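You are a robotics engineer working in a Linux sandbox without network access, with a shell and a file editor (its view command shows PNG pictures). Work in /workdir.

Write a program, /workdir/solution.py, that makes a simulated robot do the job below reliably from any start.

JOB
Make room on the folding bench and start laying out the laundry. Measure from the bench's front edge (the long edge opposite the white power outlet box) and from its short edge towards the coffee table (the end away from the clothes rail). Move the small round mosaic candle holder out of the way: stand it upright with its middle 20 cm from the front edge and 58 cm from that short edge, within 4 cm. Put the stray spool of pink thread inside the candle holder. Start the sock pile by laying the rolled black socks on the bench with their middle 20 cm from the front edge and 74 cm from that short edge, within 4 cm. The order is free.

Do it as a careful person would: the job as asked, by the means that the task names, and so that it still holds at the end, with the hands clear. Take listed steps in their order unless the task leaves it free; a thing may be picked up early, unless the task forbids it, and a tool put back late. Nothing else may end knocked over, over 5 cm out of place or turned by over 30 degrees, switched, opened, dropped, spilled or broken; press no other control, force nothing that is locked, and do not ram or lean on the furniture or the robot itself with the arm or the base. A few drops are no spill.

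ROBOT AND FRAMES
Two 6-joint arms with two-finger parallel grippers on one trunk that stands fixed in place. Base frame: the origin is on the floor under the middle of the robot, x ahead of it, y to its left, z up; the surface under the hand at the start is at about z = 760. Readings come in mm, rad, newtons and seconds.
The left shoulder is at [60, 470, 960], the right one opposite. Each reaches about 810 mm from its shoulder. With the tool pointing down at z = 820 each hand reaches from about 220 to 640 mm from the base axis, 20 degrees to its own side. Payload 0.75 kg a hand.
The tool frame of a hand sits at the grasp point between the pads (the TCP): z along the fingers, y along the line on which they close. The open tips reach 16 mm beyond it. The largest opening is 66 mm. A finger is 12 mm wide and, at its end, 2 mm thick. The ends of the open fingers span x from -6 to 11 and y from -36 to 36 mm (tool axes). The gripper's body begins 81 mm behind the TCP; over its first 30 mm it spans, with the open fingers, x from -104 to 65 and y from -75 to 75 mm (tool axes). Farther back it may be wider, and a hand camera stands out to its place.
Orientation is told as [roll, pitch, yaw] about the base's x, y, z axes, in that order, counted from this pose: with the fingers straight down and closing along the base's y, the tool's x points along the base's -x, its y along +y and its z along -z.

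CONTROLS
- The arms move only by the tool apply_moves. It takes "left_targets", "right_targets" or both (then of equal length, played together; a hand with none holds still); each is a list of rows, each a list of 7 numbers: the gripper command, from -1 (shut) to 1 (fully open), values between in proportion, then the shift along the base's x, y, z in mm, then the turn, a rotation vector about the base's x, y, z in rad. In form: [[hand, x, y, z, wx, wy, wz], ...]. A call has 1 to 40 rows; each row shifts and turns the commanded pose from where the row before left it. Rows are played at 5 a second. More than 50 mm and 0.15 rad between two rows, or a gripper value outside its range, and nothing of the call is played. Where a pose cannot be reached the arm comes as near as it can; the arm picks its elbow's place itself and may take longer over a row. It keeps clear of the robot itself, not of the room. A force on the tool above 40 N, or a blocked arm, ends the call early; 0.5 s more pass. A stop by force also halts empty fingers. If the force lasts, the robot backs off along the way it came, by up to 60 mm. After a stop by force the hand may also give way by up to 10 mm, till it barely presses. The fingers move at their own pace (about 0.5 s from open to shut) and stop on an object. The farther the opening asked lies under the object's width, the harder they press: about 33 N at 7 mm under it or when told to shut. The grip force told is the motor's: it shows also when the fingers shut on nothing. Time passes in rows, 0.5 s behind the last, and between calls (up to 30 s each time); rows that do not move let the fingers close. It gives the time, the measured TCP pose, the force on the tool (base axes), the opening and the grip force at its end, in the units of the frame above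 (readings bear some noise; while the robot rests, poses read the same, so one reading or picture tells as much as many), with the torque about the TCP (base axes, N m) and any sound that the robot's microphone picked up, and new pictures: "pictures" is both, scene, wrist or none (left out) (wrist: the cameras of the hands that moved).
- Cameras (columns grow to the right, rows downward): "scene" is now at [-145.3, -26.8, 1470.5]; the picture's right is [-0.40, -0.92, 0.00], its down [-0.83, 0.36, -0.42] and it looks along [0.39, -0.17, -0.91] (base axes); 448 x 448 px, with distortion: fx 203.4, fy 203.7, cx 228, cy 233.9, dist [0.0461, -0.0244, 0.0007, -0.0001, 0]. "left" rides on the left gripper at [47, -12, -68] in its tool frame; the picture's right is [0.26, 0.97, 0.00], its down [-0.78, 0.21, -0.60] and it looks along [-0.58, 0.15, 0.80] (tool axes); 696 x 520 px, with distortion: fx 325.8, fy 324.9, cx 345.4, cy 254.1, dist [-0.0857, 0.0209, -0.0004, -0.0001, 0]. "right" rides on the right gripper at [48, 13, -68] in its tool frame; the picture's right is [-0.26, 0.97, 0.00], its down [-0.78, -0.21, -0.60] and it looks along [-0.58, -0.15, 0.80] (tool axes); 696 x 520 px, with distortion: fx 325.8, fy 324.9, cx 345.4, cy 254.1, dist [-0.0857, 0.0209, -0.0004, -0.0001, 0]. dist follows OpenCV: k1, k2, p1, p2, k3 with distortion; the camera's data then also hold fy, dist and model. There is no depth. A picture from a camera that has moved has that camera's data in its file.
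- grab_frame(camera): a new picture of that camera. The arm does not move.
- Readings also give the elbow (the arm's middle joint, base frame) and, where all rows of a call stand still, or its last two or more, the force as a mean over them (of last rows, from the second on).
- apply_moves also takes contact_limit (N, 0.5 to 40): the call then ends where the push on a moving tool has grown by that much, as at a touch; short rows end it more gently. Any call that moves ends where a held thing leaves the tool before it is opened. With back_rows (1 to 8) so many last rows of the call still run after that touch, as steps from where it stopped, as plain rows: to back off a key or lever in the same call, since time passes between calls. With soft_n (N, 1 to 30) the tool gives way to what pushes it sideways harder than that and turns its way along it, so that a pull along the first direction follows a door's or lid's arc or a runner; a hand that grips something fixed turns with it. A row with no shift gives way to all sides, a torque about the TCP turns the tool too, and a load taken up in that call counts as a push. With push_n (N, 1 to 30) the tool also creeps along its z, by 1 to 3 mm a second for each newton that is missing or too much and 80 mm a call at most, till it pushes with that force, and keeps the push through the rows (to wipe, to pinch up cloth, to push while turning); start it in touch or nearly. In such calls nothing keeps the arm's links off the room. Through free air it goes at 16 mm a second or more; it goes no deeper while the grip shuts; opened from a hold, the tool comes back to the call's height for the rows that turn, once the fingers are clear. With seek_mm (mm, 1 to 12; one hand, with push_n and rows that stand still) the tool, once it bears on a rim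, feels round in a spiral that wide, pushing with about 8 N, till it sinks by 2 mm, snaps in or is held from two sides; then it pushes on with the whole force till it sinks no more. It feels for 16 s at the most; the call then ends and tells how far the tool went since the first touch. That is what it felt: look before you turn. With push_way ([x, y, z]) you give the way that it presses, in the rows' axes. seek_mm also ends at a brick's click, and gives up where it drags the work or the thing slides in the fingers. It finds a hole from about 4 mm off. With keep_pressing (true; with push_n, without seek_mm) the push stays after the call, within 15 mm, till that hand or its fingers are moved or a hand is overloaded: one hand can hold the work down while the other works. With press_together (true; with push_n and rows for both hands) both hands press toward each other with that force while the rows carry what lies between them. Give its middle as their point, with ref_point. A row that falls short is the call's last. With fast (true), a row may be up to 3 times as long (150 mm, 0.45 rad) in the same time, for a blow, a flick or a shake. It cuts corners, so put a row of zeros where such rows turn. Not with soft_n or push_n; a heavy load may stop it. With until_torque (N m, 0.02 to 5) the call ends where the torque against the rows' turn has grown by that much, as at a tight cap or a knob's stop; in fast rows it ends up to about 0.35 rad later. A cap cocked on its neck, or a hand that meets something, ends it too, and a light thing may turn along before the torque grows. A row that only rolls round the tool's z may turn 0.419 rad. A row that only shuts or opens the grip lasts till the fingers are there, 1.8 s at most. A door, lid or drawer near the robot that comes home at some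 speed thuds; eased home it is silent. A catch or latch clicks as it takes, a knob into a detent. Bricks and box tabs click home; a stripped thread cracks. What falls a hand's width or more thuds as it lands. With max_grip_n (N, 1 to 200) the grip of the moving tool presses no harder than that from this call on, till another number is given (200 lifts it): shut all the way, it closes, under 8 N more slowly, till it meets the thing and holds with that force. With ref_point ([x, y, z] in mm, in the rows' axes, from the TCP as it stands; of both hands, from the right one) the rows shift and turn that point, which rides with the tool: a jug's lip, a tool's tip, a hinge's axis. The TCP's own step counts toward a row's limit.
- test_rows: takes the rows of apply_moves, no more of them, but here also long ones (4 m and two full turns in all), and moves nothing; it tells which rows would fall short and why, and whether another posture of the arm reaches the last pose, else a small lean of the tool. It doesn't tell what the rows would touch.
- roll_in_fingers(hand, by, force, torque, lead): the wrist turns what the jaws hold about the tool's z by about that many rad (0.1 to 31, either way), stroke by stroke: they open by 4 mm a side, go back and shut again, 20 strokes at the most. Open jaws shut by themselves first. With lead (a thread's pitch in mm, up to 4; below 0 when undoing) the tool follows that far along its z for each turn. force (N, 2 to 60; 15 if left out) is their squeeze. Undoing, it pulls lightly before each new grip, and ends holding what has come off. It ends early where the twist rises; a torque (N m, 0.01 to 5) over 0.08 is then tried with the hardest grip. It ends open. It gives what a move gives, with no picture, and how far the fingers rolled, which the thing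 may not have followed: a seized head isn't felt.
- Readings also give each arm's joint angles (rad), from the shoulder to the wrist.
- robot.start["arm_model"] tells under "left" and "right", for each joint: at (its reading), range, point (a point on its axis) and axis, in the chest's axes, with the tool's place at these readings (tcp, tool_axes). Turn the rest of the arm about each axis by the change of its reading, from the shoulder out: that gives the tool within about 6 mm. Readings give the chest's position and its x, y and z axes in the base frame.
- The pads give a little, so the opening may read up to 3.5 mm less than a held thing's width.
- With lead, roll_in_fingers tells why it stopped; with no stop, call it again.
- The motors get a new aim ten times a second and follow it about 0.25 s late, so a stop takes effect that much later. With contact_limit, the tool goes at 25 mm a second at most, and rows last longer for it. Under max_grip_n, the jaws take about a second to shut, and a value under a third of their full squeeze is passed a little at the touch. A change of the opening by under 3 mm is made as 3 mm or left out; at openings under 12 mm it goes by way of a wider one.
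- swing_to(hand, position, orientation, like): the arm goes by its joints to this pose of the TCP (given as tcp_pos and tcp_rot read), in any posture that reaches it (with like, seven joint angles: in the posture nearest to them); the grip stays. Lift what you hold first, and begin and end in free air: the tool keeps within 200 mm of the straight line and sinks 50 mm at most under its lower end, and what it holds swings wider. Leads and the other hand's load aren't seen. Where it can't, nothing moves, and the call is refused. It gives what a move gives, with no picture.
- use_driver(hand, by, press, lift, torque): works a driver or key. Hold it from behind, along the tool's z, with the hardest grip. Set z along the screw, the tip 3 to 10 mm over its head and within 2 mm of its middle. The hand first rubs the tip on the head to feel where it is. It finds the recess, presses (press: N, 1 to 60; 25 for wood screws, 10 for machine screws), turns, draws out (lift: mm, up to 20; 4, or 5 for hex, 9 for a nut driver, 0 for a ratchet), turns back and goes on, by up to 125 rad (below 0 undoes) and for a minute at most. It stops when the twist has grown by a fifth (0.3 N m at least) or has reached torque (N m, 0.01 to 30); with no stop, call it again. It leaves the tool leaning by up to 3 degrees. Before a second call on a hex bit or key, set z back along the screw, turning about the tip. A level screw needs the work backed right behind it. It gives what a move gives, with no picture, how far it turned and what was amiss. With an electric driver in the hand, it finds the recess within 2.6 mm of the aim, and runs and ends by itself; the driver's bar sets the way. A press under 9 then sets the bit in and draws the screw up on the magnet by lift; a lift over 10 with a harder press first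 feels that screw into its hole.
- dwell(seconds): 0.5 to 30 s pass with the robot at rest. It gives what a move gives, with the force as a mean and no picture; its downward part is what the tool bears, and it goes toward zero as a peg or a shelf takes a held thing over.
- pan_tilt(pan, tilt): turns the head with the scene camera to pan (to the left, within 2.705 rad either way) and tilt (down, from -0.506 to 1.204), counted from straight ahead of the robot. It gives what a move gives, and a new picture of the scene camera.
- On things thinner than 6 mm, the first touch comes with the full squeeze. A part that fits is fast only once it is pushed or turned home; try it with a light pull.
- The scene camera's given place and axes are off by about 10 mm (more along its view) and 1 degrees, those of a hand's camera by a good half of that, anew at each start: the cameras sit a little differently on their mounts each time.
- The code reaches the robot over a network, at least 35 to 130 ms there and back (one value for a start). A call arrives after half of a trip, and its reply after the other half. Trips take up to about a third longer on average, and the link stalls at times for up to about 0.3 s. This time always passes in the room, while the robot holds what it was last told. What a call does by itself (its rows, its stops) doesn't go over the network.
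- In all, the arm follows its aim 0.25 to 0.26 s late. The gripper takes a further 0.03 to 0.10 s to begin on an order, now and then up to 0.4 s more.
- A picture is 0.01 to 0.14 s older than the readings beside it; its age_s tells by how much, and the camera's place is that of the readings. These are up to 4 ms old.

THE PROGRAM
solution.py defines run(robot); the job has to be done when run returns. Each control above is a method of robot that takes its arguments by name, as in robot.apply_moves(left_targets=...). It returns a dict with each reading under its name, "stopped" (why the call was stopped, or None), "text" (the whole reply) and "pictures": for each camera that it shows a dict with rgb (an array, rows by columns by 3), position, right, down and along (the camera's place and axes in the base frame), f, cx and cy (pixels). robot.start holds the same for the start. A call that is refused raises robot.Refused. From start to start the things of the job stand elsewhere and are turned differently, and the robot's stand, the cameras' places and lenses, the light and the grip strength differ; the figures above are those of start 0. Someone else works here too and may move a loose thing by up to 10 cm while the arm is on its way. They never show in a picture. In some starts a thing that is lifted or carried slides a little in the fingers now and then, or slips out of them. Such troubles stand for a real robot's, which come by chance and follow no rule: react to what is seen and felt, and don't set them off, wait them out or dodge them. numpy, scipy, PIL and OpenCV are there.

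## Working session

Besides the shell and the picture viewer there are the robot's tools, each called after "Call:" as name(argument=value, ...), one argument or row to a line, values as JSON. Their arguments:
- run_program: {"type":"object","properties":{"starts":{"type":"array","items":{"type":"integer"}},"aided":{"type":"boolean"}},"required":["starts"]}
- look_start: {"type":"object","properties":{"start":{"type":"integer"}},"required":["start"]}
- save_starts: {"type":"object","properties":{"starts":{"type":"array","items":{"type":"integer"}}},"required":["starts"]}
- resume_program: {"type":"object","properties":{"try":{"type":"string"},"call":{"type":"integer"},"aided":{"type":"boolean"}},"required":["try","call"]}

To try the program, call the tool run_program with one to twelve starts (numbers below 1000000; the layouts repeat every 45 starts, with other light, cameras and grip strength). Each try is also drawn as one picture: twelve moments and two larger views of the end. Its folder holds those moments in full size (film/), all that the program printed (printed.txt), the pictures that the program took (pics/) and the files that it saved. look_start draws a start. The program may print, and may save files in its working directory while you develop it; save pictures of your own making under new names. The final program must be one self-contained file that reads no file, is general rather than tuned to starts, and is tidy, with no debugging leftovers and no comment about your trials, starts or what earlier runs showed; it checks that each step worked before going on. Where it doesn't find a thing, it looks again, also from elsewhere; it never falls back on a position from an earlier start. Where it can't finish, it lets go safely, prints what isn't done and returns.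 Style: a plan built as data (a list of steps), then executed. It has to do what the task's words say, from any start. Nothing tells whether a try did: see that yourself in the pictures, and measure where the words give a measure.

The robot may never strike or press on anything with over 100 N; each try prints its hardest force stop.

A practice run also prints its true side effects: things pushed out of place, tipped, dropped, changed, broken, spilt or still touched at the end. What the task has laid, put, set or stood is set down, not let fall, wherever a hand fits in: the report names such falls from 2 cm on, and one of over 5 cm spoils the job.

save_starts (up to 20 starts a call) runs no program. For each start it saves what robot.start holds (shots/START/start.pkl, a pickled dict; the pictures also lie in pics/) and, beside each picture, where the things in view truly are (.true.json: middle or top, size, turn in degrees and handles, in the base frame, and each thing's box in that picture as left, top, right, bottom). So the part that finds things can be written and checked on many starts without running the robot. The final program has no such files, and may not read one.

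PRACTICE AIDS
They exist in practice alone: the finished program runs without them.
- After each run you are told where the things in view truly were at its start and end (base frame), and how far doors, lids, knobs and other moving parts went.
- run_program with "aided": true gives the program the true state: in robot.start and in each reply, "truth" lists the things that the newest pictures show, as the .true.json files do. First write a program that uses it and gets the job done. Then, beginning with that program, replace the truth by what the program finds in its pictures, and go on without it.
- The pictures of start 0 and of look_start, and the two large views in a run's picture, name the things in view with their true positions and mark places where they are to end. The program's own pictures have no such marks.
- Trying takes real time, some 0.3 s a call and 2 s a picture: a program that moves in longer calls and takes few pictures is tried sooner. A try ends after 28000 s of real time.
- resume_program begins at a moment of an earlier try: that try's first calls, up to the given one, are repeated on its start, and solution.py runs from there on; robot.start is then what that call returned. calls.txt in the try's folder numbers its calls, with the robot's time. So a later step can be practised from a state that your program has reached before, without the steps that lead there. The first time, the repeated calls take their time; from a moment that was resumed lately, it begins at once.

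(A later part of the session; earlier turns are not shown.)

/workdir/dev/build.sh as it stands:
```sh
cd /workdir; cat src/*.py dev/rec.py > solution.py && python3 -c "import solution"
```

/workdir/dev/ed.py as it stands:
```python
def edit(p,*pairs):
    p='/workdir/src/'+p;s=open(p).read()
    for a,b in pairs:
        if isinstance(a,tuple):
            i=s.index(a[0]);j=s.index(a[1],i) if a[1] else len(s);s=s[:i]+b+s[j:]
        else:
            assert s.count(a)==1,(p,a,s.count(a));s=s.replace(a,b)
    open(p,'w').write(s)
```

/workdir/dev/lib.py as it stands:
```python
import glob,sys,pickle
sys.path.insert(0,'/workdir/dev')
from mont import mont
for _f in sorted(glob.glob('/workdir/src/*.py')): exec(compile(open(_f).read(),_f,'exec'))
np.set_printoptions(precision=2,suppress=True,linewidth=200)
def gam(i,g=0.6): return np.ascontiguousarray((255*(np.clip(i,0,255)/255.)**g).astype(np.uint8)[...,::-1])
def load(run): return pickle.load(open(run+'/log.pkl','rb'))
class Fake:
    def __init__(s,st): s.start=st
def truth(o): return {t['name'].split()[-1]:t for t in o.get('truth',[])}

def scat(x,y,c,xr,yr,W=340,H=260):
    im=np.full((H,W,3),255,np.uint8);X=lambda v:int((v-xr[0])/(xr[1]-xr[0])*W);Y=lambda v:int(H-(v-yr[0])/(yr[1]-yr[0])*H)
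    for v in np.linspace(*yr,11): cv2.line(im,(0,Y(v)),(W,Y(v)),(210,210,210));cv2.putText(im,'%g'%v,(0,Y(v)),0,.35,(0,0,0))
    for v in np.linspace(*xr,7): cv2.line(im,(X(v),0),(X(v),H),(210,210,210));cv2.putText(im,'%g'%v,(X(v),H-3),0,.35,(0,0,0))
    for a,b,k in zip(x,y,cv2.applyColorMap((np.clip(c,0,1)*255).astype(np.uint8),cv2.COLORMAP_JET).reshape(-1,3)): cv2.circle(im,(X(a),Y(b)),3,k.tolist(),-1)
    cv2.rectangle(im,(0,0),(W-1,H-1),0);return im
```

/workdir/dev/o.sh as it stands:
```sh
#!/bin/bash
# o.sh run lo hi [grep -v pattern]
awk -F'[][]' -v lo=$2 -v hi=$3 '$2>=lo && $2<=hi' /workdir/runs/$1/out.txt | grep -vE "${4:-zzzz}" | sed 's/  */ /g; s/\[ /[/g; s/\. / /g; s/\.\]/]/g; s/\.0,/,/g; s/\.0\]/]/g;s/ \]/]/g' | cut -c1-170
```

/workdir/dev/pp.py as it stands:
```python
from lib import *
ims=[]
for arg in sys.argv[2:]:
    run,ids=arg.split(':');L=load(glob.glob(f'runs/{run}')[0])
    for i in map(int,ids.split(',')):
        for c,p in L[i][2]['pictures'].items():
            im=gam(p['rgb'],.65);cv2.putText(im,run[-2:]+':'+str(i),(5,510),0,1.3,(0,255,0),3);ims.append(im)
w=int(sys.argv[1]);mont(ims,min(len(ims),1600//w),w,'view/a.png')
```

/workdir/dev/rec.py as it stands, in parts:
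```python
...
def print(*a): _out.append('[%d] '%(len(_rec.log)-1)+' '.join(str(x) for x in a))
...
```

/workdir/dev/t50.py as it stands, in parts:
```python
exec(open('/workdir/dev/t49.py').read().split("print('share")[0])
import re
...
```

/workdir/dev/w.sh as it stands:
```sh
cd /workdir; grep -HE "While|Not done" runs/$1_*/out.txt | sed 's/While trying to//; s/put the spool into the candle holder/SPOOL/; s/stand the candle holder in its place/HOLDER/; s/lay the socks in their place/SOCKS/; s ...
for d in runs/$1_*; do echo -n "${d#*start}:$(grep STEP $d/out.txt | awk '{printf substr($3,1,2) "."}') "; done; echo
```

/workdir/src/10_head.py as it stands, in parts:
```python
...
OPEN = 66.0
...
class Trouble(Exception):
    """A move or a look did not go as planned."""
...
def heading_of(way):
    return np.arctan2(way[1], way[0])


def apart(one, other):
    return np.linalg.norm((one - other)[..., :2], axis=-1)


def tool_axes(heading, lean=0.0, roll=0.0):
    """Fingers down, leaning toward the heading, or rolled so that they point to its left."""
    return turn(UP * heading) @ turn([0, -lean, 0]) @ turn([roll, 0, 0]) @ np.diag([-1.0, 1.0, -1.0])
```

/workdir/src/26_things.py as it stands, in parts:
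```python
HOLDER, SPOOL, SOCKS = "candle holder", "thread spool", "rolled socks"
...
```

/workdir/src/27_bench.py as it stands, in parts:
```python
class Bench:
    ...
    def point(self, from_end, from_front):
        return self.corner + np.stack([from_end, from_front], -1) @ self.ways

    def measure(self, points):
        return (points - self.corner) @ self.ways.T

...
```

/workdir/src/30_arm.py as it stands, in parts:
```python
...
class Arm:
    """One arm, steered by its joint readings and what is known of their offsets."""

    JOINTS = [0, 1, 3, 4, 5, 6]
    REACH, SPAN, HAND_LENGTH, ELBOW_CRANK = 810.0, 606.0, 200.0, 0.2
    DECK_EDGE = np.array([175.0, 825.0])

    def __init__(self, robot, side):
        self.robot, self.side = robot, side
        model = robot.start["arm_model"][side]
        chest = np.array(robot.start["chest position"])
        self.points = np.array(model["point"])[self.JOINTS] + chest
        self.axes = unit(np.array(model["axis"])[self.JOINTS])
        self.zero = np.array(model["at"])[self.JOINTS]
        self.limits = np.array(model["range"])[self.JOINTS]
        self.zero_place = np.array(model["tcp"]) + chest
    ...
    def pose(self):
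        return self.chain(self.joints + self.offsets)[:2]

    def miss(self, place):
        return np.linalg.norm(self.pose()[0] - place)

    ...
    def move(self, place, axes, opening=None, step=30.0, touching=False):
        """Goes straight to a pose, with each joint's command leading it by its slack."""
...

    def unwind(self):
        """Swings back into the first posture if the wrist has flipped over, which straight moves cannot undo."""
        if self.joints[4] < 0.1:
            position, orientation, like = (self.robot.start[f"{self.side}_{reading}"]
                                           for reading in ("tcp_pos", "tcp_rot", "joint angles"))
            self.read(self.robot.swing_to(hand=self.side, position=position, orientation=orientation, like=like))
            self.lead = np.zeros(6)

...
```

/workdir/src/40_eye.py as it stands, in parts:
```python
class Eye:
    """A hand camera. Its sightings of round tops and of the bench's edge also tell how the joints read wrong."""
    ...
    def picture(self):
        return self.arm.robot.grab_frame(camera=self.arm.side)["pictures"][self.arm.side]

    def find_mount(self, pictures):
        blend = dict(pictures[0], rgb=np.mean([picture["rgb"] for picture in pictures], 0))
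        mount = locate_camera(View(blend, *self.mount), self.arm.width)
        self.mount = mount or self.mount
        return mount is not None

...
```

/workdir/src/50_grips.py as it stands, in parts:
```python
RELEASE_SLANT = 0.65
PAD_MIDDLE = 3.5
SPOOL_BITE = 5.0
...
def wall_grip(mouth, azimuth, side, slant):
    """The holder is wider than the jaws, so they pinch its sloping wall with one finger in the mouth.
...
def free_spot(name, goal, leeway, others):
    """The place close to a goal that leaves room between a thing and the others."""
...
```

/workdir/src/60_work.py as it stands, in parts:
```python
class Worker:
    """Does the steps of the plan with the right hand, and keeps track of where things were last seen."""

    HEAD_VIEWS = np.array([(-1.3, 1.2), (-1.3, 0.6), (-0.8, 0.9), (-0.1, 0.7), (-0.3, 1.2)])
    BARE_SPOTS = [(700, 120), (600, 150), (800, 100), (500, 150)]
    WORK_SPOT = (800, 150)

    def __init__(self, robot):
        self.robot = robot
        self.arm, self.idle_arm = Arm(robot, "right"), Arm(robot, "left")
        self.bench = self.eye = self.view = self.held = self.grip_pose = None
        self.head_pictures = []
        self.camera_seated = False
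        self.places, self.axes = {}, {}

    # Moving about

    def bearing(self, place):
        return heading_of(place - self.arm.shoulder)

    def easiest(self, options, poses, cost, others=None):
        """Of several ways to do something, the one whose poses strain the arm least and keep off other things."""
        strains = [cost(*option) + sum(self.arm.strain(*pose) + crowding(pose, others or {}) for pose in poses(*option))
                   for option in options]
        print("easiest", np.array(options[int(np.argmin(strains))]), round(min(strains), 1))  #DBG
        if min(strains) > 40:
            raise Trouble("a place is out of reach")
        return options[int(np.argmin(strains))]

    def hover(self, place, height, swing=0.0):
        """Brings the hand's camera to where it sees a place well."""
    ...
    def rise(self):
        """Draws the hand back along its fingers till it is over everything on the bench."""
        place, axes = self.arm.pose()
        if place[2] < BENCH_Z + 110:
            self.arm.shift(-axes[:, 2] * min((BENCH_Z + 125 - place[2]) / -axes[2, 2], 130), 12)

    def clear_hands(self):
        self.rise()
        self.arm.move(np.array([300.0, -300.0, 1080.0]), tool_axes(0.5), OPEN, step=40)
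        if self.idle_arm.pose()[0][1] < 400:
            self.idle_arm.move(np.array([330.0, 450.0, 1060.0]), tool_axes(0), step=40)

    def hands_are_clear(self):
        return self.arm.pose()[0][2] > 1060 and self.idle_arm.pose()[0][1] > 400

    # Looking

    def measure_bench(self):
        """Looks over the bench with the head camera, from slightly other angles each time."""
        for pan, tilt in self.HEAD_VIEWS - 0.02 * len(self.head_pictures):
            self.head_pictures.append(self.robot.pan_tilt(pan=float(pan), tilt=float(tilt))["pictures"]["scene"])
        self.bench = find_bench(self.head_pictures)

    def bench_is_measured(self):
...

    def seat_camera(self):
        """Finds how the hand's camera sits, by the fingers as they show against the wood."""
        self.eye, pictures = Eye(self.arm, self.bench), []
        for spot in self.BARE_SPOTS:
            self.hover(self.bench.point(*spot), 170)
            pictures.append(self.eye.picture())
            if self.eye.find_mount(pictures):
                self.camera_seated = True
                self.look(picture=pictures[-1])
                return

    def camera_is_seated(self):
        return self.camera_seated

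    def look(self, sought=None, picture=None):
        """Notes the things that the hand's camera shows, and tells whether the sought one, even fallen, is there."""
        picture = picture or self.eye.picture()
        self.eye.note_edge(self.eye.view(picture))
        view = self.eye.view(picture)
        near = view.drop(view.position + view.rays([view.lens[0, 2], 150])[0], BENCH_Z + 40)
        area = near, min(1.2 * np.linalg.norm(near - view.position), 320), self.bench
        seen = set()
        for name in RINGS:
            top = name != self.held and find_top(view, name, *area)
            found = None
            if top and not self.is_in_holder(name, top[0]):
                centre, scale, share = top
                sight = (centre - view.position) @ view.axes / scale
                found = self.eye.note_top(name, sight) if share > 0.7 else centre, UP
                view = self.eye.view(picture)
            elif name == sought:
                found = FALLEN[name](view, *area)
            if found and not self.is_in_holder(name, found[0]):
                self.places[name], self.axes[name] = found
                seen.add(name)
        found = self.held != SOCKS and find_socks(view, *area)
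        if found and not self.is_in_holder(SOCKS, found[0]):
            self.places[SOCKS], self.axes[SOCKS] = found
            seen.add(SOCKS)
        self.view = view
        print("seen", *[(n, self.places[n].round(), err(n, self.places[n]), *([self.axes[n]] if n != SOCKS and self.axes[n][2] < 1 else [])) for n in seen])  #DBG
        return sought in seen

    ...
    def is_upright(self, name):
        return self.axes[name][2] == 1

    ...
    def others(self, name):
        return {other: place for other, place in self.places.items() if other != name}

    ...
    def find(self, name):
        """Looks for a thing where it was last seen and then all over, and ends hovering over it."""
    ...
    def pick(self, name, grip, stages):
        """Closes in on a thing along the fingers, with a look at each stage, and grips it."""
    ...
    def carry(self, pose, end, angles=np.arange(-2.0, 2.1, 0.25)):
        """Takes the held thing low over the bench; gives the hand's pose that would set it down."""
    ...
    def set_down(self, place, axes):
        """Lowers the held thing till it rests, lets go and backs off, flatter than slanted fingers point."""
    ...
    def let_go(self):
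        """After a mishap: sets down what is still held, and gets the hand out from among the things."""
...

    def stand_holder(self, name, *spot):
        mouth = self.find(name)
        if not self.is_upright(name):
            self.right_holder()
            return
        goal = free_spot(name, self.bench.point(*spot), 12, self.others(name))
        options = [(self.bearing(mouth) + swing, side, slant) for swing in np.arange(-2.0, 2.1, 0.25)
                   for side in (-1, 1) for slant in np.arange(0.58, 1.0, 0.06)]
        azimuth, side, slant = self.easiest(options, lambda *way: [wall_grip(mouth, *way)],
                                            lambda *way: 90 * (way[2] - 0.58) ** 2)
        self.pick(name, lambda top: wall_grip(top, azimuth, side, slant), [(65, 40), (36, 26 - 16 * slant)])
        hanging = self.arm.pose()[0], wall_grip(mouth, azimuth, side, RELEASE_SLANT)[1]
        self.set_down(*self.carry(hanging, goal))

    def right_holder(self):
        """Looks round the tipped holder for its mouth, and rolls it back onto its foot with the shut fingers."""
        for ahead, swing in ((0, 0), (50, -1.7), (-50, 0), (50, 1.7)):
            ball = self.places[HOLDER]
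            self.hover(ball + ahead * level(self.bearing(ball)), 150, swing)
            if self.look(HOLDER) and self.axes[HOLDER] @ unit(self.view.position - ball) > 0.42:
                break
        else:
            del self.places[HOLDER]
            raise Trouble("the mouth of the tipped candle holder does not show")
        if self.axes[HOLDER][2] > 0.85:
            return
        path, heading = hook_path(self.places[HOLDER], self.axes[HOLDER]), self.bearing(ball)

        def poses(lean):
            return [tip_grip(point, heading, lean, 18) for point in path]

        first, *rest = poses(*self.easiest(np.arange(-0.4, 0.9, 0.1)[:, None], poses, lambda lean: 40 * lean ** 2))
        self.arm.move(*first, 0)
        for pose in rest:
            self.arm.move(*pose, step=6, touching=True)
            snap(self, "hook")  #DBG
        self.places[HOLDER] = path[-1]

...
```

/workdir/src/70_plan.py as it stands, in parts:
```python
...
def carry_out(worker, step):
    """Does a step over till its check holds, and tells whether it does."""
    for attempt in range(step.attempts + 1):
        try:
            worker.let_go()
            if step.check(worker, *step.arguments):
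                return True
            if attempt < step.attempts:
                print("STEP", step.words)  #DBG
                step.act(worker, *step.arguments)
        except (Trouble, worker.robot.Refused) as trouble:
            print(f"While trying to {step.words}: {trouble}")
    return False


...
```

```bash
cd /workdir && python3 - <<'E'
import sys; sys.path.insert(0,'/workdir/dev')
from ed import edit
edit('60_work.py',
(("class Worker:","    # Moving about"),'''class Worker:
    """Does the steps of the plan with one hand at a time, and keeps track of where things were last seen."""

    HEAD_VIEWS = np.array([(-1.3, 1.2), (-1.3, 0.6), (-0.8, 0.9), (-0.1, 0.7), (-0.3, 1.2)])
    BARE_SPOTS = {"right": [(700, 120), (600, 150), (800, 100), (500, 150)],
                  "left": [(880, 110), (820, 110), (950, 110)]}
    WORK_SPOT = (800, 150)

    def __init__(self, robot):
        self.robot = robot
        self.arms, self.eyes = {side: Arm(robot, side) for side in ("right", "left")}, {}
        self.arm = self.arms["right"]
        self.bench = self.view = self.held = self.grip_pose = None
        self.head_pictures = []
        self.places, self.axes = {}, {}

    @property
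    def eye(self):
        return self.eyes[self.arm.side]

'''),
(("    def clear_hands(self):","    # Looking"),'''    def clear_hands(self):
        self.rise()
        for arm in self.arms.values():
            if not arm.is_parked():
                arm.park()

    def hands_are_clear(self):
        return all(arm.is_parked() for arm in self.arms.values())

    def use_hand(self, side):
        """Goes on with this hand, once the other one is out of its way."""
        if side != self.arm.side:
            self.clear_hands()
            self.arm = self.arms[side]

'''),
(("    def seat_camera(self):","    def look("),'''    def seat_camera(self):
        """Finds how the hand's camera sits, by the fingers as they show against the wood."""
        eye, pictures = Eye(self.arm, self.bench), []
        for spot in self.BARE_SPOTS[self.arm.side]:
            self.hover(self.bench.point(*spot), 170)
            pictures.append(eye.picture())
            if eye.find_mount(pictures):
                self.eyes[self.arm.side] = eye
                self.look(picture=pictures[-1])
                return
        raise Trouble("the fingers do not show clearly")

    def camera_is_seated(self):
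        return self.arm.side in self.eyes

'''),
(("    def stand_holder(self, name, *spot):","    def right_holder"),'''    def stand_holder(self, name, *spot):
        mouth = self.find(name)
        if not self.is_upright(name):
            self.right_holder()
        elif apart(mouth, self.arm.shoulder) > max(WALL_GRIP_REACH, apart(mouth, self.arms["left"].shoulder)):
            self.pass_holder()
        else:
            self.move_holder(free_spot(name, self.bench.point(*spot), 12, self.others(name)))

    def pass_holder(self):
        """The left hand brings the holder along the bench to where the right one can take it."""
        self.use_hand("left")
        if not self.camera_is_seated():
            self.seat_camera()
        from_end, _ = self.bench.measure(self.find(HOLDER))
        if self.is_upright(HOLDER):
            self.move_holder(free_spot(HOLDER, self.bench.point(from_end - 150, 100), 28, self.others(HOLDER)))

    def move_holder(self, goal):
        mouth = self.places[HOLDER]
        options = [(self.bearing(mouth) + swing, side, slant) for swing in np.arange(-2.0, 2.1, 0.25)
                   for side in (-1, 1) for slant in np.arange(0.58, 1.0, 0.06)]
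        azimuth, side, slant = self.easiest(options, lambda *way: [wall_grip(mouth, *way)],
                                            lambda *way: 90 * (way[2] - 0.58) ** 2)
        self.pick(HOLDER, lambda top: wall_grip(top, azimuth, side, slant), [(65, 40), (36, 26 - 16 * slant)])
        hanging = self.arm.pose()[0], wall_grip(mouth, azimuth, side, RELEASE_SLANT)[1]
        self.set_down(*self.carry(hanging, goal))

'''))
edit('50_grips.py',("RELEASE_SLANT = 0.65\n","WALL_GRIP_REACH = 705.0\nRELEASE_SLANT = 0.65\n"))
edit('30_arm.py',("""    def unwind(self):""","""    def park(self):
        \"\"\"Takes the open hand high up, on its own side.\"\"\"
        place = np.array([300.0, 0.7 * self.shoulder[1], 1080.0])
        self.move(place, tool_axes(heading_of(place - self.shoulder)), OPEN, step=40)

    def is_parked(self):
        _, y, z = self.pose()[0]
        return y / self.shoulder[1] > 0.6 and z > 1045

    def unwind(self):"""))
edit('70_plan.py',("            worker.let_go()\n","            worker.let_go()\n            worker.use_hand(\"right\")\n"))
E
python3 - <<'E'
import pickle,glob,numpy as np
P=[pickle.load(open(f,'rb')) for f in glob.glob('/workdir/shots/*/start.pkl')]
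for s in ('left','right'):
    a=np.array([p[s+'_tcp_pos'] for p in P]); print(s,len(a),a.min(0),a.max(0)); print(a.round()[:30].tolist())
E
```

```text
left 35 [282.  -27.6 991. ] [ 411.2  645.9 1074.7]
[[289.0, -23.0, 1012.0], [290.0, 2.0, 1040.0], [287.0, 42.0, 1075.0], [353.0, 26.0, 1012.0], [289.0, -28.0, 1012.0], [353.0, 28.0, 1012.0], [411.0, 559.0, 991.0], [352.0, 37.0, 1012.0], [350.0, 53.0, 1013.0], [289.0, -16.0, 1012.0], [290.0, -18.0, 1015.0], [290.0, 5.0, 1012.0], [338.0, 105.0, 1013.0], [289.0, -23.0, 1012.0], [290.0, -10.0, 1012.0], [351.0, 46.0, 1012.0], [353.0, 34.0, 1012.0], [352.0, 39.0, 1012.0], [287.0, 44.0, 1073.0], [343.0, 88.0, 1014.0], [350.0, 54.0, 1012.0], [385.0, 635.0, 1058.0], [290.0, 2.0, 1043.0], [290.0, -2.0, 1012.0], [353.0, 27.0, 1012.0], [353.0, 26.0, 1012.0], [377.0, 646.0, 1000.0], [290.0, 11.0, 1059.0], [288.0, 40.0, 1066.0], [290.0, -10.0, 1013.0]]
right 35 [ 274.3 -492.4 1041.3] [ 447.2 -175.9 1144.6]
[[352.0, -419.0, 1046.0], [303.0, -349.0, 1129.0], [277.0, -221.0, 1145.0], [290.0, -202.0, 1121.0], [371.0, -420.0, 1077.0], [352.0, -402.0, 1143.0], [344.0, -492.0, 1078.0], [363.0, -299.0, 1052.0], [393.0, -351.0, 1079.0], [358.0, -327.0, 1080.0], [286.0, -431.0, 1041.0], [405.0, -331.0, 1041.0], [347.0, -234.0, 1090.0], [276.0, -353.0, 1140.0], [306.0, -285.0, 1144.0], [335.0, -330.0, 1047.0], [283.0, -213.0, 1137.0], [430.0, -403.0, 1071.0], [308.0, -176.0, 1072.0], [384.0, -273.0, 1059.0], [378.0, -334.0, 1080.0], [321.0, -268.0, 1133.0], [310.0, -281.0, 1136.0], [274.0, -417.0, 1108.0], [285.0, -211.0, 1115.0], [319.0, -271.0, 1130.0], [333.0, -254.0, 1114.0], [344.0, -406.0, 1117.0], [385.0, -345.0, 1097.0], [337.0, -390.0, 1115.0]]
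```

View /workdir/runs/021_start63/film.png

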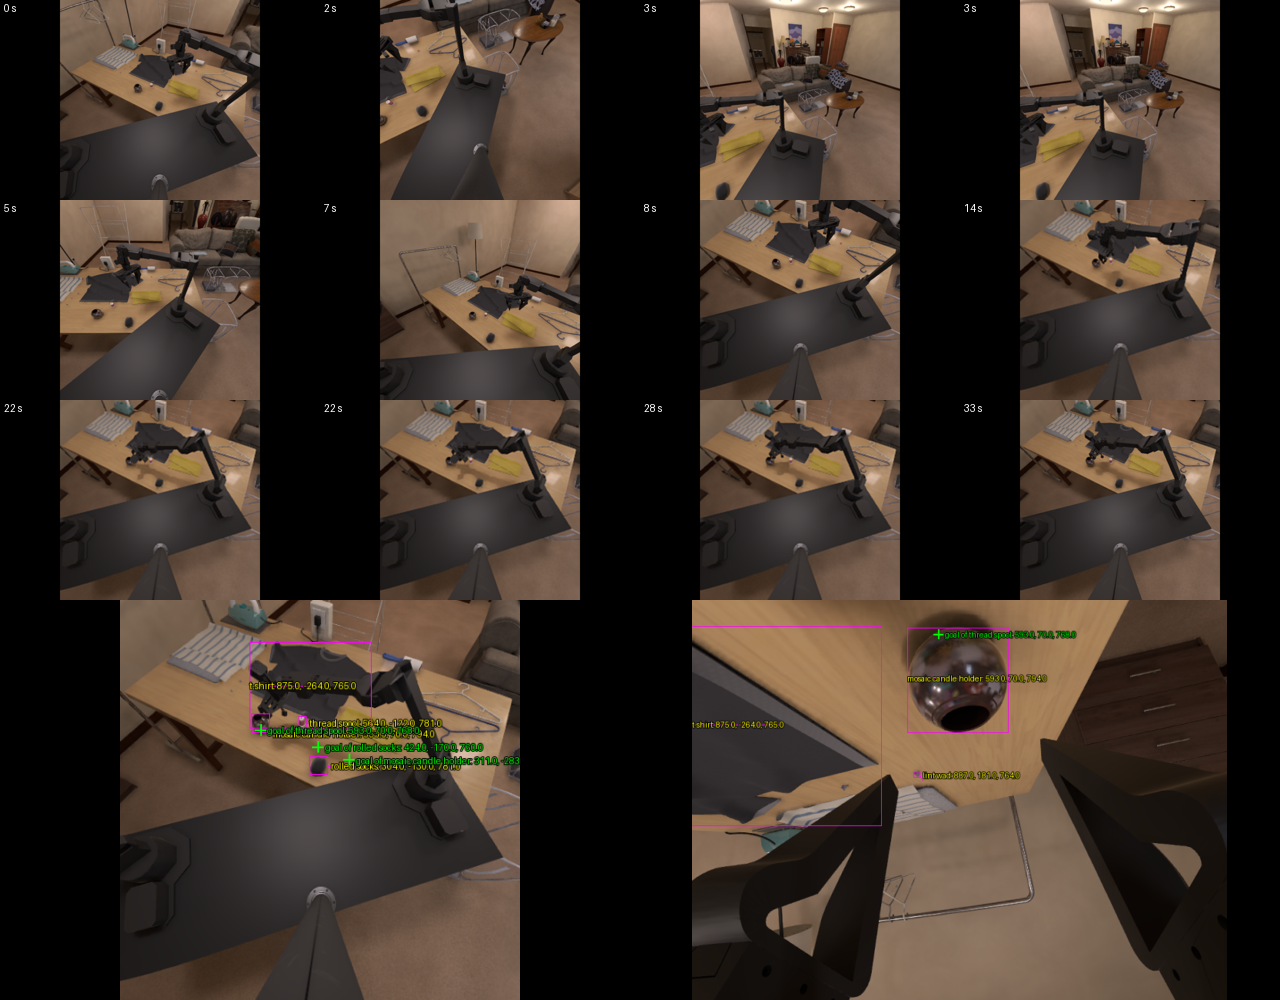

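```bash
cd /workdir && python3 - <<'E'
import sys; sys.path.insert(0,'/workdir/dev')
from ed import edit
edit('30_arm.py',(("    def park(self):","    def unwind"),'''    def park(self):
        place = np.array(self.PARKING[self.side])
        self.move(place, tool_axes(heading_of(place - self.shoulder)), OPEN, step=40)

    def is_parked(self):
        return self.miss(self.PARKING[self.side]) < 50

'''),("    DECK_EDGE = np.array([175.0, 825.0])\n",'''    DECK_EDGE = np.array([175.0, 825.0])
    PARKING = {"right": (300.0, -300.0, 1080.0), "left": (330.0, 450.0, 1060.0)}
'''))
E
sh dev/build.sh; echo "WALL_GRIP_REACH=650" >> solution.py
```

```text
(no output)
```

Call:
run_program(
  starts=[63,66,69,70,59],
  aided=true,
)

```text
start 63: the program ran to its end; ended at 206 s after 150 calls; force stops 0; side effects: none; picture: runs/022_start63/film.png
truly, at the start (base frame, mm): mosaic candle holder middle [556.0, 18.0, 794.0], turned -169.0 degrees; front of the bench top [318.0, -177.0, 760.0], turned -135.0 degrees; thread spool middle [564.0, -122.0, 781.0], turned 104.0 degrees; rolled socks middle [304.0, -130.0, 781.0]; washcloth middle [443.0, -426.0, 766.0], its own corners [[452.0, -259.0, 763.0], [277.0, -497.0, 763.0], [311.0, -464.0, 769.0], [544.0, -292.0, 763.0]], 59% lying open
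truly, at the end (base frame, mm): mosaic candle holder middle [319.0, -284.0, 794.0], turned -180.0 degrees; front of the bench top [318.0, -177.0, 760.0], turned -135.0 degrees; thread spool middle [320.0, -283.0, 786.0], turned 147.0 degrees; rolled socks middle [433.0, -169.0, 781.0]; washcloth middle [443.0, -426.0, 766.0], its own corners [[452.0, -259.0, 763.0], [277.0, -497.0, 763.0], [311.0, -464.0, 769.0], [544.0, -292.0, 763.0]], 59% lying open

start 66: the program ran to its end; ended at 163 s after 141 calls; force stops 0; side effects: none; picture: runs/022_start66/film.png
truly, at the start (base frame, mm): mosaic candle holder middle [491.0, 28.0, 794.0], turned 102.0 degrees; front of the bench top [318.0, -177.0, 760.0], turned -135.0 degrees; thread spool middle [464.0, -204.0, 781.0], turned -26.0 degrees; rolled socks middle [304.0, -130.0, 781.0]; washcloth middle [443.0, -426.0, 766.0], its own corners [[452.0, -259.0, 763.0], [277.0, -497.0, 763.0], [311.0, -464.0, 769.0], [544.0, -292.0, 763.0]], 59% lying open
truly, at the end (base frame, mm): mosaic candle holder middle [313.0, -281.0, 794.0], turned 64.0 degrees; front of the bench top [318.0, -177.0, 760.0], turned -135.0 degrees; thread spool middle [313.0, -281.0, 786.0], turned -26.0 degrees; rolled socks middle [428.0, -174.0, 781.0]; washcloth middle [443.0, -426.0, 766.0], its own corners [[452.0, -259.0, 763.0], [277.0, -497.0, 763.0], [311.0, -464.0, 769.0], [544.0, -292.0, 763.0]], 59% lying open

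start 69: the program ran to its end; ended at 255 s after 184 calls; force stops 0; side effects: none; picture: runs/022_start69/film.png
truly, at the start (base frame, mm): mosaic candle holder middle [445.0, 76.0, 794.0], turned -143.0 degrees; front of the bench top [318.0, -177.0, 760.0], turned -135.0 degrees; thread spool middle [523.0, -165.0, 781.0], turned 4.0 degrees; rolled socks middle [304.0, -130.0, 781.0]; washcloth middle [443.0, -426.0, 766.0], its own corners [[452.0, -259.0, 763.0], [277.0, -497.0, 763.0], [311.0, -464.0, 769.0], [544.0, -292.0, 763.0]], 59% lying open
truly, at the end (base frame, mm): mosaic candle holder middle [322.0, -279.0, 794.0], turned -135.0 degrees; front of the bench top [318.0, -177.0, 760.0], turned -135.0 degrees; thread spool middle [319.0, -275.0, 786.0], turned 39.0 degrees; rolled socks middle [435.0, -168.0, 781.0]; washcloth middle [443.0, -426.0, 766.0], its own corners [[452.0, -259.0, 763.0], [277.0, -497.0, 763.0], [311.0, -464.0, 769.0], [544.0, -292.0, 763.0]], 59% lying open

start 70: the program ran to its end; ended at 155 s after 119 calls; force stops 0; side effects: none; picture: runs/022_start70/film.png
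truly, at the start (base frame, mm): mosaic candle holder middle [489.0, 81.0, 794.0], turned -34.0 degrees; front of the bench top [354.0, -141.0, 760.0], turned -135.0 degrees; thread spool middle [560.0, -127.0, 781.0], turned 24.0 degrees; rolled socks middle [340.0, -95.0, 781.0]; washcloth middle [478.0, -391.0, 766.0], its own corners [[487.0, -224.0, 763.0], [313.0, -462.0, 763.0], [346.0, -429.0, 769.0], [580.0, -257.0, 763.0]], 59% lying open
truly, at the end (base frame, mm): mosaic candle holder middle [347.0, -246.0, 794.0], turned 11.0 degrees; front of the bench top [354.0, -141.0, 760.0], turned -135.0 degrees; thread spool middle [347.0, -246.0, 780.0], turned -36.0 degrees; rolled socks middle [461.0, -130.0, 781.0]; washcloth middle [478.0, -391.0, 766.0], its own corners [[487.0, -224.0, 763.0], [313.0, -462.0, 763.0], [346.0, -429.0, 769.0], [580.0, -257.0, 763.0]], 59% lying open

start 59: the program ran to its end; ended at 175 s after 145 calls; force stops 0; side effects: none; picture: runs/022_start59/film.png
truly, at the start (base frame, mm): mosaic candle holder middle [566.0, -1.0, 794.0], turned 88.0 degrees; front of the bench top [318.0, -177.0, 760.0], turned -135.0 degrees; thread spool middle [453.0, -221.0, 781.0], turned -35.0 degrees; rolled socks middle [304.0, -130.0, 781.0]; washcloth middle [443.0, -426.0, 766.0], its own corners [[452.0, -259.0, 763.0], [277.0, -497.0, 763.0], [311.0, -464.0, 769.0], [544.0, -292.0, 763.0]], 59% lying open
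truly, at the end (base frame, mm): mosaic candle holder middle [325.0, -283.0, 794.0], turned 100.0 degrees; front of the bench top [318.0, -177.0, 760.0], turned -135.0 degrees; thread spool middle [324.0, -282.0, 786.0], turned -34.0 degrees; rolled socks middle [433.0, -170.0, 781.0]; washcloth middle [443.0, -426.0, 766.0], its own corners [[452.0, -259.0, 763.0], [277.0, -497.0, 763.0], [311.0, -464.0, 769.0], [544.0, -292.0, 763.0]], 59% lying open
```

```bash
cd /workdir && sh dev/w.sh 022; bash dev/o.sh 022_start63 13 45 "edge|note|hull"; bash dev/o.sh 022_start69 8 110 "edge|note|hull|move|easiest"
```

```text
start59:[47]  HOLDER: the candle holder is no longer where it was
start63:[19]  HOLDER: the candle holder is no longer where it was
start69:[20]  HOLDER: the candle holder is no longer where it was
start69:[32]  HOLDER: the fingers do not get round the candle holder
start69:[41]  HOLDER: the candle holder is no longer where it was
start69:[49]  HOLDER: the candle holder is no longer where it was
start70:[20]  HOLDER: the candle holder is no longer where it was
all done: 5
59:ta.me.ca.st.st.st.pu.la.ta. 63:ta.me.ca.se.st.st.st.pu.la.ta. 66:ta.me.ca.st.st.pu.la.ta. 69:ta.me.ca.se.st.st.st.st.st.pu.la.st.ta. 70:ta.me.ca.se.st.st.pu.la.ta. 
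[13] move [300 -300 1080] [-1.4 -0.5 -12.2] [-0 0.01 -0.01] q [0.62 -0.21 1.78 -0.03 1.57 0.02] F [10 9.3 3.5] w 65.9
[13] easiest [53.14 0.45] 1.0
[14] move [426 35 930] [2 2.1 10.6] [-0.01 -0 -0] q [0.86 0.48 1.36 0.01 0.85 -0.02] F [-11.6 13.9 -0.5] w 65.9
[15] seen ('thread spool', ([561., -117., 801]), ([-3., 5])) ('candle holder', ([561., 12., 828]), ([5., -6]))
[15] easiest [61.57 0.6] 1.2
[16] move [516 54 910] [-0.5 -3 4.8] [-0.01 -0 -0] q [0.74 0.61 1.28 0.04 0.63 0.01] F [-15.5 11.6 0.4] w 65.9
[17] seen ('thread spool', ([566., -107., 801]), ([2., 15])) ('candle holder', ([558., 30., 828]), ([2., 12]))
[17] easiest [-0.97 1 0.7] 4.3
[18] move [548 50 879] [0.7 -2.5 0.8] [-0.02 -0 -0.02] q [0.64 0.73 1.23 0.53 0.53 0.85] F [0.9 -1.5 5.4] w 40.0
[19] seen ('candle holder', ([496., 38., 828]), ([2., 12]))
[19] While trying to stand the candle holder in its place: the candle holder is no longer where it was
[20] move [330 450 1060] [-3.8 -0.2 -17.6] [0.02 -0.01 0] q [0.09 -0.31 1.95 0.02 1.46 -0.01] F [9.5 -1.6 1.2] w 65.9
[20] STEP stand the candle holder in its place
[20] easiest [61.57 0.6] 1.2
[21] move [456 -9 910] [0.1 1 11.3] [0 -0.01 0.01] q [0.87 0.56 1.33 -0.03 0.63 0.01] F [-10.6 -13.8 1.2] w 65.9
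[22] seen ('candle holder', ([492., 28., 828]), ([-2., 2]))
[23] move [300 -300 1080] [-1.8 -3.9 -12.9] [-0.01 0.01 -0.01] q [0.62 -0.22 1.78 -0.03 1.58 0.01] F [10.9 8.7 3.5] w 65.9
[23] easiest [43.47 0.45] 0.9
[24] move [462 59 910] [3.2 4.3 10] [-0.01 -0 0] q [0.79 0.52 1.36 0.06 0.78 -0.05] F [-13.1 13 1] w 65.9
[25] seen ('thread spool', ([565., -108., 801]), ([1., 14])) ('candle holder', ([497., 37., 828]), ([3., 11]))
[25] easiest [-0.53 -1 0.58] 0.6
[26] move [482 42 881] [0.7 -2.6 5.5] [-0.01 -0.02 0.01] q [0.86 0.61 1.37 -0.3 0.59 -1.03] F [2.4 -3.3 6.3] w 40.0
[27] seen ('candle holder', ([498., 37., 828]), ([4., 11]))
[28] move [497 34 857] [-0.2 -1.9 -1.2] [0 0 -0.01] q [0.84 0.71 1.28 -0.25 0.59 -1.1] F [-14.3 13.3 1.9] w 17.0
[29] seen ('candle holder', ([498., 37., 828]), ([4., 11]))
[30] move [514 24 827] [-0 -0.7 1.3] [-0 0 -0.01] q [0.83 0.82 1.19 -0.24 0.57 -1.12] F [-14.3 14.3 4.4] w 17.0
[30] GRASP
[31] SNAP at grip w 17.0 tcp [514 23 828] ([494, 26, 794], 0) ([564, -122, 781], 0) ([304, -130, 781], None)
[32] easiest [-0.25] 2.3
[32] route [444.53 -11.93 828] 28.0
[33] move [515 23 856] [-1.8 0.8 1] [-0 -0 -0.01] q [0.83 0.77 1.19 -0.22 0.62 -1.14] F [5.4 -7.3 -9.9] w 3.5
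[34] SNAP lifted w 3.5 tcp [513 24 857] ([492, 27, 825], 7) ([564, -122, 781], 0) ([304, -130, 781], None)
[35] move [460 -28 856] [0.6 0.7 0.8] [0 0 0] q [0.95 0.75 1.24 -0.3 0.53 -1.07] F [15 -20.6 -6.4] w 3.5
[36] move [405 -79 856] [0 0.4 -2.9] [0 0.01 -0] q [1.06 0.79 1.18 -0.27 0.55 -1.11] F [-10.7 21.5 0.7] w 3.2
[37] SNAP carried w 3.2 tcp [405 -79 853] ([386, -73, 821], 4) ([564, -122, 781], 0) ([304, -130, 781], None)
[38] move [405 -79 842] [0.5 -0.2 0.8] [0 -0 -0] q [1.06 0.81 1.18 -0.29 0.53 -1.09] F [1.3 -0.9 3.8] w 3.2
[39] move [405 -79 839] [-0.5 -1.2 0.1] [0.01 -0 -0] q [1.06 0.82 1.18 -0.3 0.52 -1.09] F [0.3 0.3 3] w 3.2
[40] move [405 -79 836] [-1.9 -0.9 -0.4] [-0 -0 -0.01] q [1.06 0.82 1.19 -0.3 0.5 -1.08] F [2.7 -5.3 2.5] w 3.5
[41] move [405 -79 833] [-0.9 -0.8 0.8] [-0 0 -0] q [1.06 0.82 1.19 -0.29 0.5 -1.08] F [-11.7 19.4 2.1] w 3.5
[42] move [405 -79 830] [-0.4 -2.5 1.5] [-0.01 0 -0.01] q [1.06 0.83 1.18 -0.29 0.5 -1.08] F [-5.1 8 3] w 3.5
[43] move [405 -79 827] [1.2 -1.2 1.5] [-0.01 -0 0] q [1.06 0.83 1.19 -0.31 0.48 -1.07] F [-1.4 1.5 4.9] w 3.2
[44] move [405 -79 824] [1.6 -1.7 4.8] [-0.01 -0 0] q [1.06 0.83 1.19 -0.31 0.48 -1.06] F [3.2 -6.1 6.3] w 3.2
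[45] move [406 -81 829] [-1.1 -1 0.2] [-0 -0 -0.01] q [1.06 0.83 1.19 -0.31 0.48 -1.07] F [-5.8 10.4 2] w 3.2
[9] seen ('rolled socks', ([309., -130., 783]), ([5., 0])) ('candle holder', ([455., 87., 828]), ([10., 11]))
[9] STEP see all three things
[11] seen ('thread spool', ([528., -162., 801]), ([5., 3])) ('candle holder', ([454., 85., 828]), ([9., 9]))
[11] STEP stand the candle holder in its place
[13] seen ('candle holder', ([446., 76., 828]), ([1., 0]))
[16] seen ('thread spool', ([573., -260., 801]), ([50., -95])) ('rolled socks', ([307., -231., 783]), ([3., -101])) ('candle holder', ([444., 63., 828]), ([-1., -13]))
[18] seen ('candle holder', ([523., 55., 828]), ([16., -28]))
[20] seen
[20] While trying to stand the candle holder in its place: the candle holder is no longer where it was
[21] STEP stand the candle holder in its place
[23] seen ('candle holder', ([508., 84., 828]), ([1., 1]))
[26] seen ('candle holder', ([525., 52., 828]), ([18., -31]))
[28] seen ('candle holder', ([509., 58., 828]), ([2., -25]))
[30] seen ('candle holder', ([510., 60., 828]), ([2., -23]))
[31] GRASP
[32] SNAP at grip w 16.4 tcp [530 46 839] ([507, 77, 797], 9) ([523, -165, 781], 0) ([304, -130, 781], None)
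[32] While trying to stand the candle holder in its place: the fingers do not get round the candle holder
[34] STEP stand the candle holder in its place
[36] seen ('candle holder', ([508., 80., 828]), ([-1., -0]))
[39] seen ('candle holder', ([526., 48., 828]), ([17., -32]))
[41] seen ('candle holder', ([530., 73., 828]), ([21., -7]))
[41] While trying to stand the candle holder in its place: the candle holder is no longer where it was
[42] STEP stand the candle holder in its place
[44] seen ('candle holder', ([508., 80., 828]), ([-1., 0]))
[47] seen ('candle holder', ([527., 49., 828]), ([18., -31]))
[49] seen
[49] While trying to stand the candle holder in its place: the candle holder is no longer where it was
[50] STEP stand the candle holder in its place
[52] seen ('candle holder', ([509., 81., 828]), ([0., 1]))
[55] seen ('candle holder', ([499., 77., 828]), ([-10., -3]))
[57] seen ('candle holder', ([506., 87., 828]), ([-3., 7]))
[59] seen ('candle holder', ([505., 88., 828]), ([-4., 8]))
[60] GRASP
[61] SNAP at grip w 17.1 tcp [517 70 828] ([509, 80, 794], 0) ([523, -165, 781], 0) ([304, -130, 781], None)
[62] route [457.65 20.77 828] 28.0
[64] SNAP lifted w 3.8 tcp [516 69 852] ([508, 81, 822], 9) ([523, -165, 781], 0) ([304, -130, 781], None)
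[67] SNAP carried w 3.8 tcp [424 -67 858] ([416, -54, 825], 5) ([523, -165, 781], 0) ([304, -130, 781], None)
[76] SNAP down w 3.8 tcp [424 -67 828] ([415, -55, 796], 5) ([523, -165, 781], 0) ([304, -130, 781], None)
[78] SNAP open w 9.4 tcp [424 -66 828] ([416, -53, 794], 0) ([523, -165, 781], 0) ([304, -130, 781], None)
[80] SNAP backed w 9.4 tcp [418 -52 842] ([416, -53, 794], 0) ([523, -165, 781], 0) ([304, -130, 781], None)
[84] seen ('thread spool', ([522., -166., 801]), ([-1., -1])) ('candle holder', ([414., -53., 828]), ([-2., -0]))
[84] STEP put the spool into the candle holder
[86] seen ('thread spool', ([522., -165., 801]), ([-1., -0]))
[88] seen ('thread spool', ([520., -166., 801]), ([-3., -1]))
[90] seen ('thread spool', ([519., -166., 801]), ([-4., -1]))
[91] GRASP
[92] SNAP at grip w 47.9 tcp [519 -166 812] ([416, -53, 794], 0) ([523, -165, 781], 0) ([304, -130, 781], None)
[93] in hand [3.11 -0.71 10.17]
[93] route [495.16 -140.59 801] 28.0
[95] SNAP lifted w 26.6 tcp [520 -166 841] ([416, -53, 794], 0) ([523, -165, 810], 0) ([304, -130, 781], None)
[98] SNAP carried w 26.6 tcp [472 -115 840] ([416, -53, 794], 0) ([476, -115, 810], 0) ([304, -130, 781], None)
[101] seen ('candle holder', ([413., -54., 828]), ([-3., -1]))
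[103] SNAP over w 26.6 tcp [414 -54 899] ([416, -53, 794], 0) ([416, -54, 869], 0) ([304, -130, 781], None)
[109] SNAP in w 26.6 tcp [413 -52 845] ([416, -53, 794], 0) ([416, -53, 815], 0) ([304, -130, 781], None)
```

```bash
cd /workdir && bash dev/o.sh 022_start69 14 60 "hull|easiest|SNAP"; python3 dev/pp.py 600 022_start69:16,18,20,26
```

```text
[14] move [300 -300 1080] [-3.6 -1.2 -13] [-0.01 0.01 0] q [0.64 -0.22 1.78 -0.03 1.56 0.02] F [11 7.8 4.7] w 66.1
[15] move [428 33 930] [0.6 2.7 14] [-0.01 -0.01 0] q [0.87 0.48 1.35 0 0.85 -0.01] F [-13.1 16.1 -2.4] w 66.1
[16] note thread spool 0 [(1.3)] [-0 -0.39 -0.55 0.87 -1.99 0.27] [582.07 -274.25 792.74]
[16] seen ('thread spool', ([573., -260., 801]), ([50., -95])) ('rolled socks', ([307., -231., 783]), ([3., -101])) ('candle holder', ([444., 63., 828]), ([-1., -13]))
[17] move [422 87 910] [1.4 -1.3 -3.5] [0 0 -0.01] q [0.81 0.56 1.29 -0.01 1.19 -0.02] F [-16.3 16.2 -1.6] w 66.1
[18] seen ('candle holder', ([523., 55., 828]), ([16., -28]))
[19] move [518 69 881] [1.1 -0.6 3.9] [-0.02 -0.01 -0.01] q [0.66 0.64 1.35 0.32 0.66 1.02] F [5.2 -3.8 5.6] w 39.9
[20] seen
[20] While trying to stand the candle holder in its place: the candle holder is no longer where it was
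[21] move [330 450 1060] [-0.9 0.2 -11] [0.02 -0.01 0.01] q [0.09 -0.29 1.93 -0.04 1.55 0.02] F [12.7 -1.7 0.1] w 66.1
[21] STEP stand the candle holder in its place
[22] move [462 -14 910] [0.7 -0.5 11.7] [0.01 -0 0] q [0.86 0.56 1.33 -0.02 0.62 0.01] F [-12.2 -14.8 -0.3] w 66.1
[23] edge 21 3.0 [-0.55 -0.03 0.19 1.19 1 -1.16]
[23] note candle holder 2 [(2.0), (506.7)] [-0.56 -0.05 0.19 1.18 0.99 -1.14] [509.11 84.91 827.36]
[23] seen ('candle holder', ([508., 84., 828]), ([1., 1]))
[24] move [300 -300 1080] [-1.3 2 -12] [-0.01 0.01 0.01] q [0.64 -0.21 1.77 -0.02 1.57 0.02] F [10 8.8 4.4] w 66.1
[25] move [487 102 910] [-0.7 -0.9 9.5] [-0 -0.01 0] q [0.71 0.57 1.25 -0.02 1.06 0] F [-17.7 15.7 -2.5] w 66.1
[26] seen ('candle holder', ([525., 52., 828]), ([18., -31]))
[27] move [510 55 881] [0.1 -1.3 3.4] [0.01 -0.03 0.01] q [0.81 0.65 1.32 -0.36 0.68 -1.02] F [3.3 -3.2 6.4] w 39.9
[28] seen ('candle holder', ([509., 58., 828]), ([2., -25]))
[29] move [509 54 857] [1.8 -0.2 1.1] [-0.01 -0 -0] q [0.8 0.69 1.34 -0.33 0.62 -1.04] F [2 -3.9 7.4] w 16.8
[30] seen ('candle holder', ([510., 60., 828]), ([2., -23]))
[31] move [527 48 827] [3.1 -1.1 11.6] [-0.01 -0.02 -0] q [0.79 0.79 1.24 -0.33 0.61 -1.06] F [-14.6 13.7 10.9] w 16.4
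[31] GRASP
[32] While trying to stand the candle holder in its place: the fingers do not get round the candle holder
[33] move [502 61 885] [-1 0.7 -1.6] [0 -0 -0] q [0.81 0.61 1.4 -0.34 0.63 -1.04] F [15.4 -16.6 -6.5] w 17.1
[34] move [330 450 1060] [-3.7 0.1 -16.1] [-0.03 -0.01 -0.01] q [0.05 -0.3 1.96 0.02 1.53 -0.04] F [1.7 -0.7 -10.5] w 66.1
[34] STEP stand the candle holder in its place
[35] move [471 13 910] [3.5 -0.7 13.2] [0.01 -0 -0.01] q [0.87 0.66 1.16 -0.02 0.69 0.02] F [-11.1 -13.9 -0.5] w 66.1
[36] edge 22 1.0 [-0.51 -0.05 0.2 1.12 0.95 -1.16]
[36] note candle holder 2 [(2.1), (4.2)] [-0.6 -0.13 0.25 1.35 1.14 -1.05] [509.21 80.59 826.98]
[36] seen ('candle holder', ([508., 80., 828]), ([-1., -0]))
[37] move [300 -300 1080] [-3.7 -0.1 -13.4] [-0 0 0] q [0.63 -0.22 1.79 -0.02 1.56 0.02] F [10.6 9.5 4.7] w 66.1
[38] move [487 98 910] [-0.4 2.5 13] [-0 -0.01 0.01] q [0.71 0.58 1.24 -0.02 1.07 -0] F [-17.4 13.9 -1.6] w 66.1
[39] seen ('candle holder', ([526., 48., 828]), ([17., -32]))
[40] move [519 65 880] [3.5 -1.3 2.8] [-0.02 -0 -0.01] q [0.65 0.65 1.37 0.41 0.59 0.93] F [4.2 -1.7 6.4] w 39.9
[41] seen ('candle holder', ([530., 73., 828]), ([21., -7]))
[41] While trying to stand the candle holder in its place: the candle holder is no longer where it was
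[42] move [330 450 1060] [-1.3 -1.1 -12.7] [0.02 -0.01 0.01] q [0.09 -0.29 1.94 -0.03 1.54 0.02] F [10.8 -1.9 0] w 66.1
[42] STEP stand the candle holder in its place
[43] move [470 3 910] [2.3 -0.7 13.3] [0 0.01 -0] q [0.86 0.63 1.2 -0.01 0.69 0.01] F [-13.6 -16.6 -0.3] w 66.1
[44] edge 22 -0.0 [-0.59 -0.13 0.25 1.33 1.12 -1.07]
[44] note candle holder 2 [(4.3), (4.5)] [-0.61 -0.16 0.25 1.35 1.16 -1.05] [509.08 81.37 826.91]
[44] seen ('candle holder', ([508., 80., 828]), ([-1., 0]))
[45] move [300 -300 1080] [-1 1.1 -12.7] [0 -0 -0] q [0.63 -0.21 1.78 -0.02 1.55 0.02] F [10.5 8.7 4.6] w 66.1
[46] move [487 99 910] [-1.3 1.6 7.6] [-0 -0 0] q [0.71 0.58 1.25 -0.01 1.06 -0.01] F [-17.3 15.7 -2.2] w 66.1
[47] seen ('candle holder', ([527., 49., 828]), ([18., -31]))
[48] move [520 66 880] [3.3 -0 6.1] [-0.02 -0.01 -0.01] q [0.65 0.64 1.38 0.4 0.59 0.93] F [5.1 -2.1 6.5] w 39.9
[49] seen
[49] While trying to stand the candle holder in its place: the candle holder is no longer where it was
[50] move [330 450 1060] [-1.7 -0.4 -13.8] [0.02 -0.01 0.01] q [0.09 -0.29 1.94 -0.04 1.54 0.02] F [12.9 -2.8 0.8] w 66.1
[50] STEP stand the candle holder in its place
[51] move [465 -20 910] [1.4 -0.7 10.1] [0 0 0] q [0.84 0.56 1.34 -0.02 0.62 0.01] F [-12.9 -14.9 0] w 66.1
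[52] edge 21 -0.0 [-0.6 -0.16 0.26 1.32 1.12 -1.06]
[52] note candle holder 2 [(4.5), (4.7)] [-0.58 -0.16 0.26 1.26 1.12 -1.08] [509.28 81.26 827.87]
[52] seen ('candle holder', ([509., 81., 828]), ([0., 1]))
[53] move [300 -300 1080] [-2.9 0.8 -8.2] [-0.01 -0 -0] q [0.64 -0.22 1.77 -0.03 1.57 0.03] F [9.6 8.8 5] w 66.1
[54] move [488 99 910] [-1.4 -0.5 9.1] [-0 -0 0] q [0.72 0.59 1.23 -0.02 1.07 0] F [-18.1 16.5 -2.7] w 66.1
[55] note candle holder 1 [(3.9)] [-0 0.59 0.62 0.15 0.33 0.06] [497.92 77.6 829.48]
[55] seen ('candle holder', ([499., 77., 828]), ([-10., -3]))
[56] move [497 92 881] [1.2 -0.2 3.6] [-0.02 -0.01 -0.02] q [0.59 0.57 1.42 0.55 0.7 0.56] F [20.7 -13 -3.2] w 39.9
[57] note candle holder 1 [(3.9), (5.3)] [-0 0.27 0.35 -2.64 1.67 1.31] [506.59 87.32 827.37]
[57] seen ('candle holder', ([506., 87., 828]), ([-3., 7]))
[58] move [510 88 857] [-0.3 0.5 -0.6] [0.01 0.01 -0] q [0.59 0.66 1.37 0.58 0.67 0.56] F [-17.5 10.7 2.6] w 17.1
[59] seen ('candle holder', ([505., 88., 828]), ([-4., 8]))
[60] move [515 70 827] [1.5 -0.1 0.8] [-0.01 0 0.01] q [0.61 0.76 1.3 0.6 0.63 0.57] F [-18 12.8 3.7] w 17.1
[60] GRASP
```

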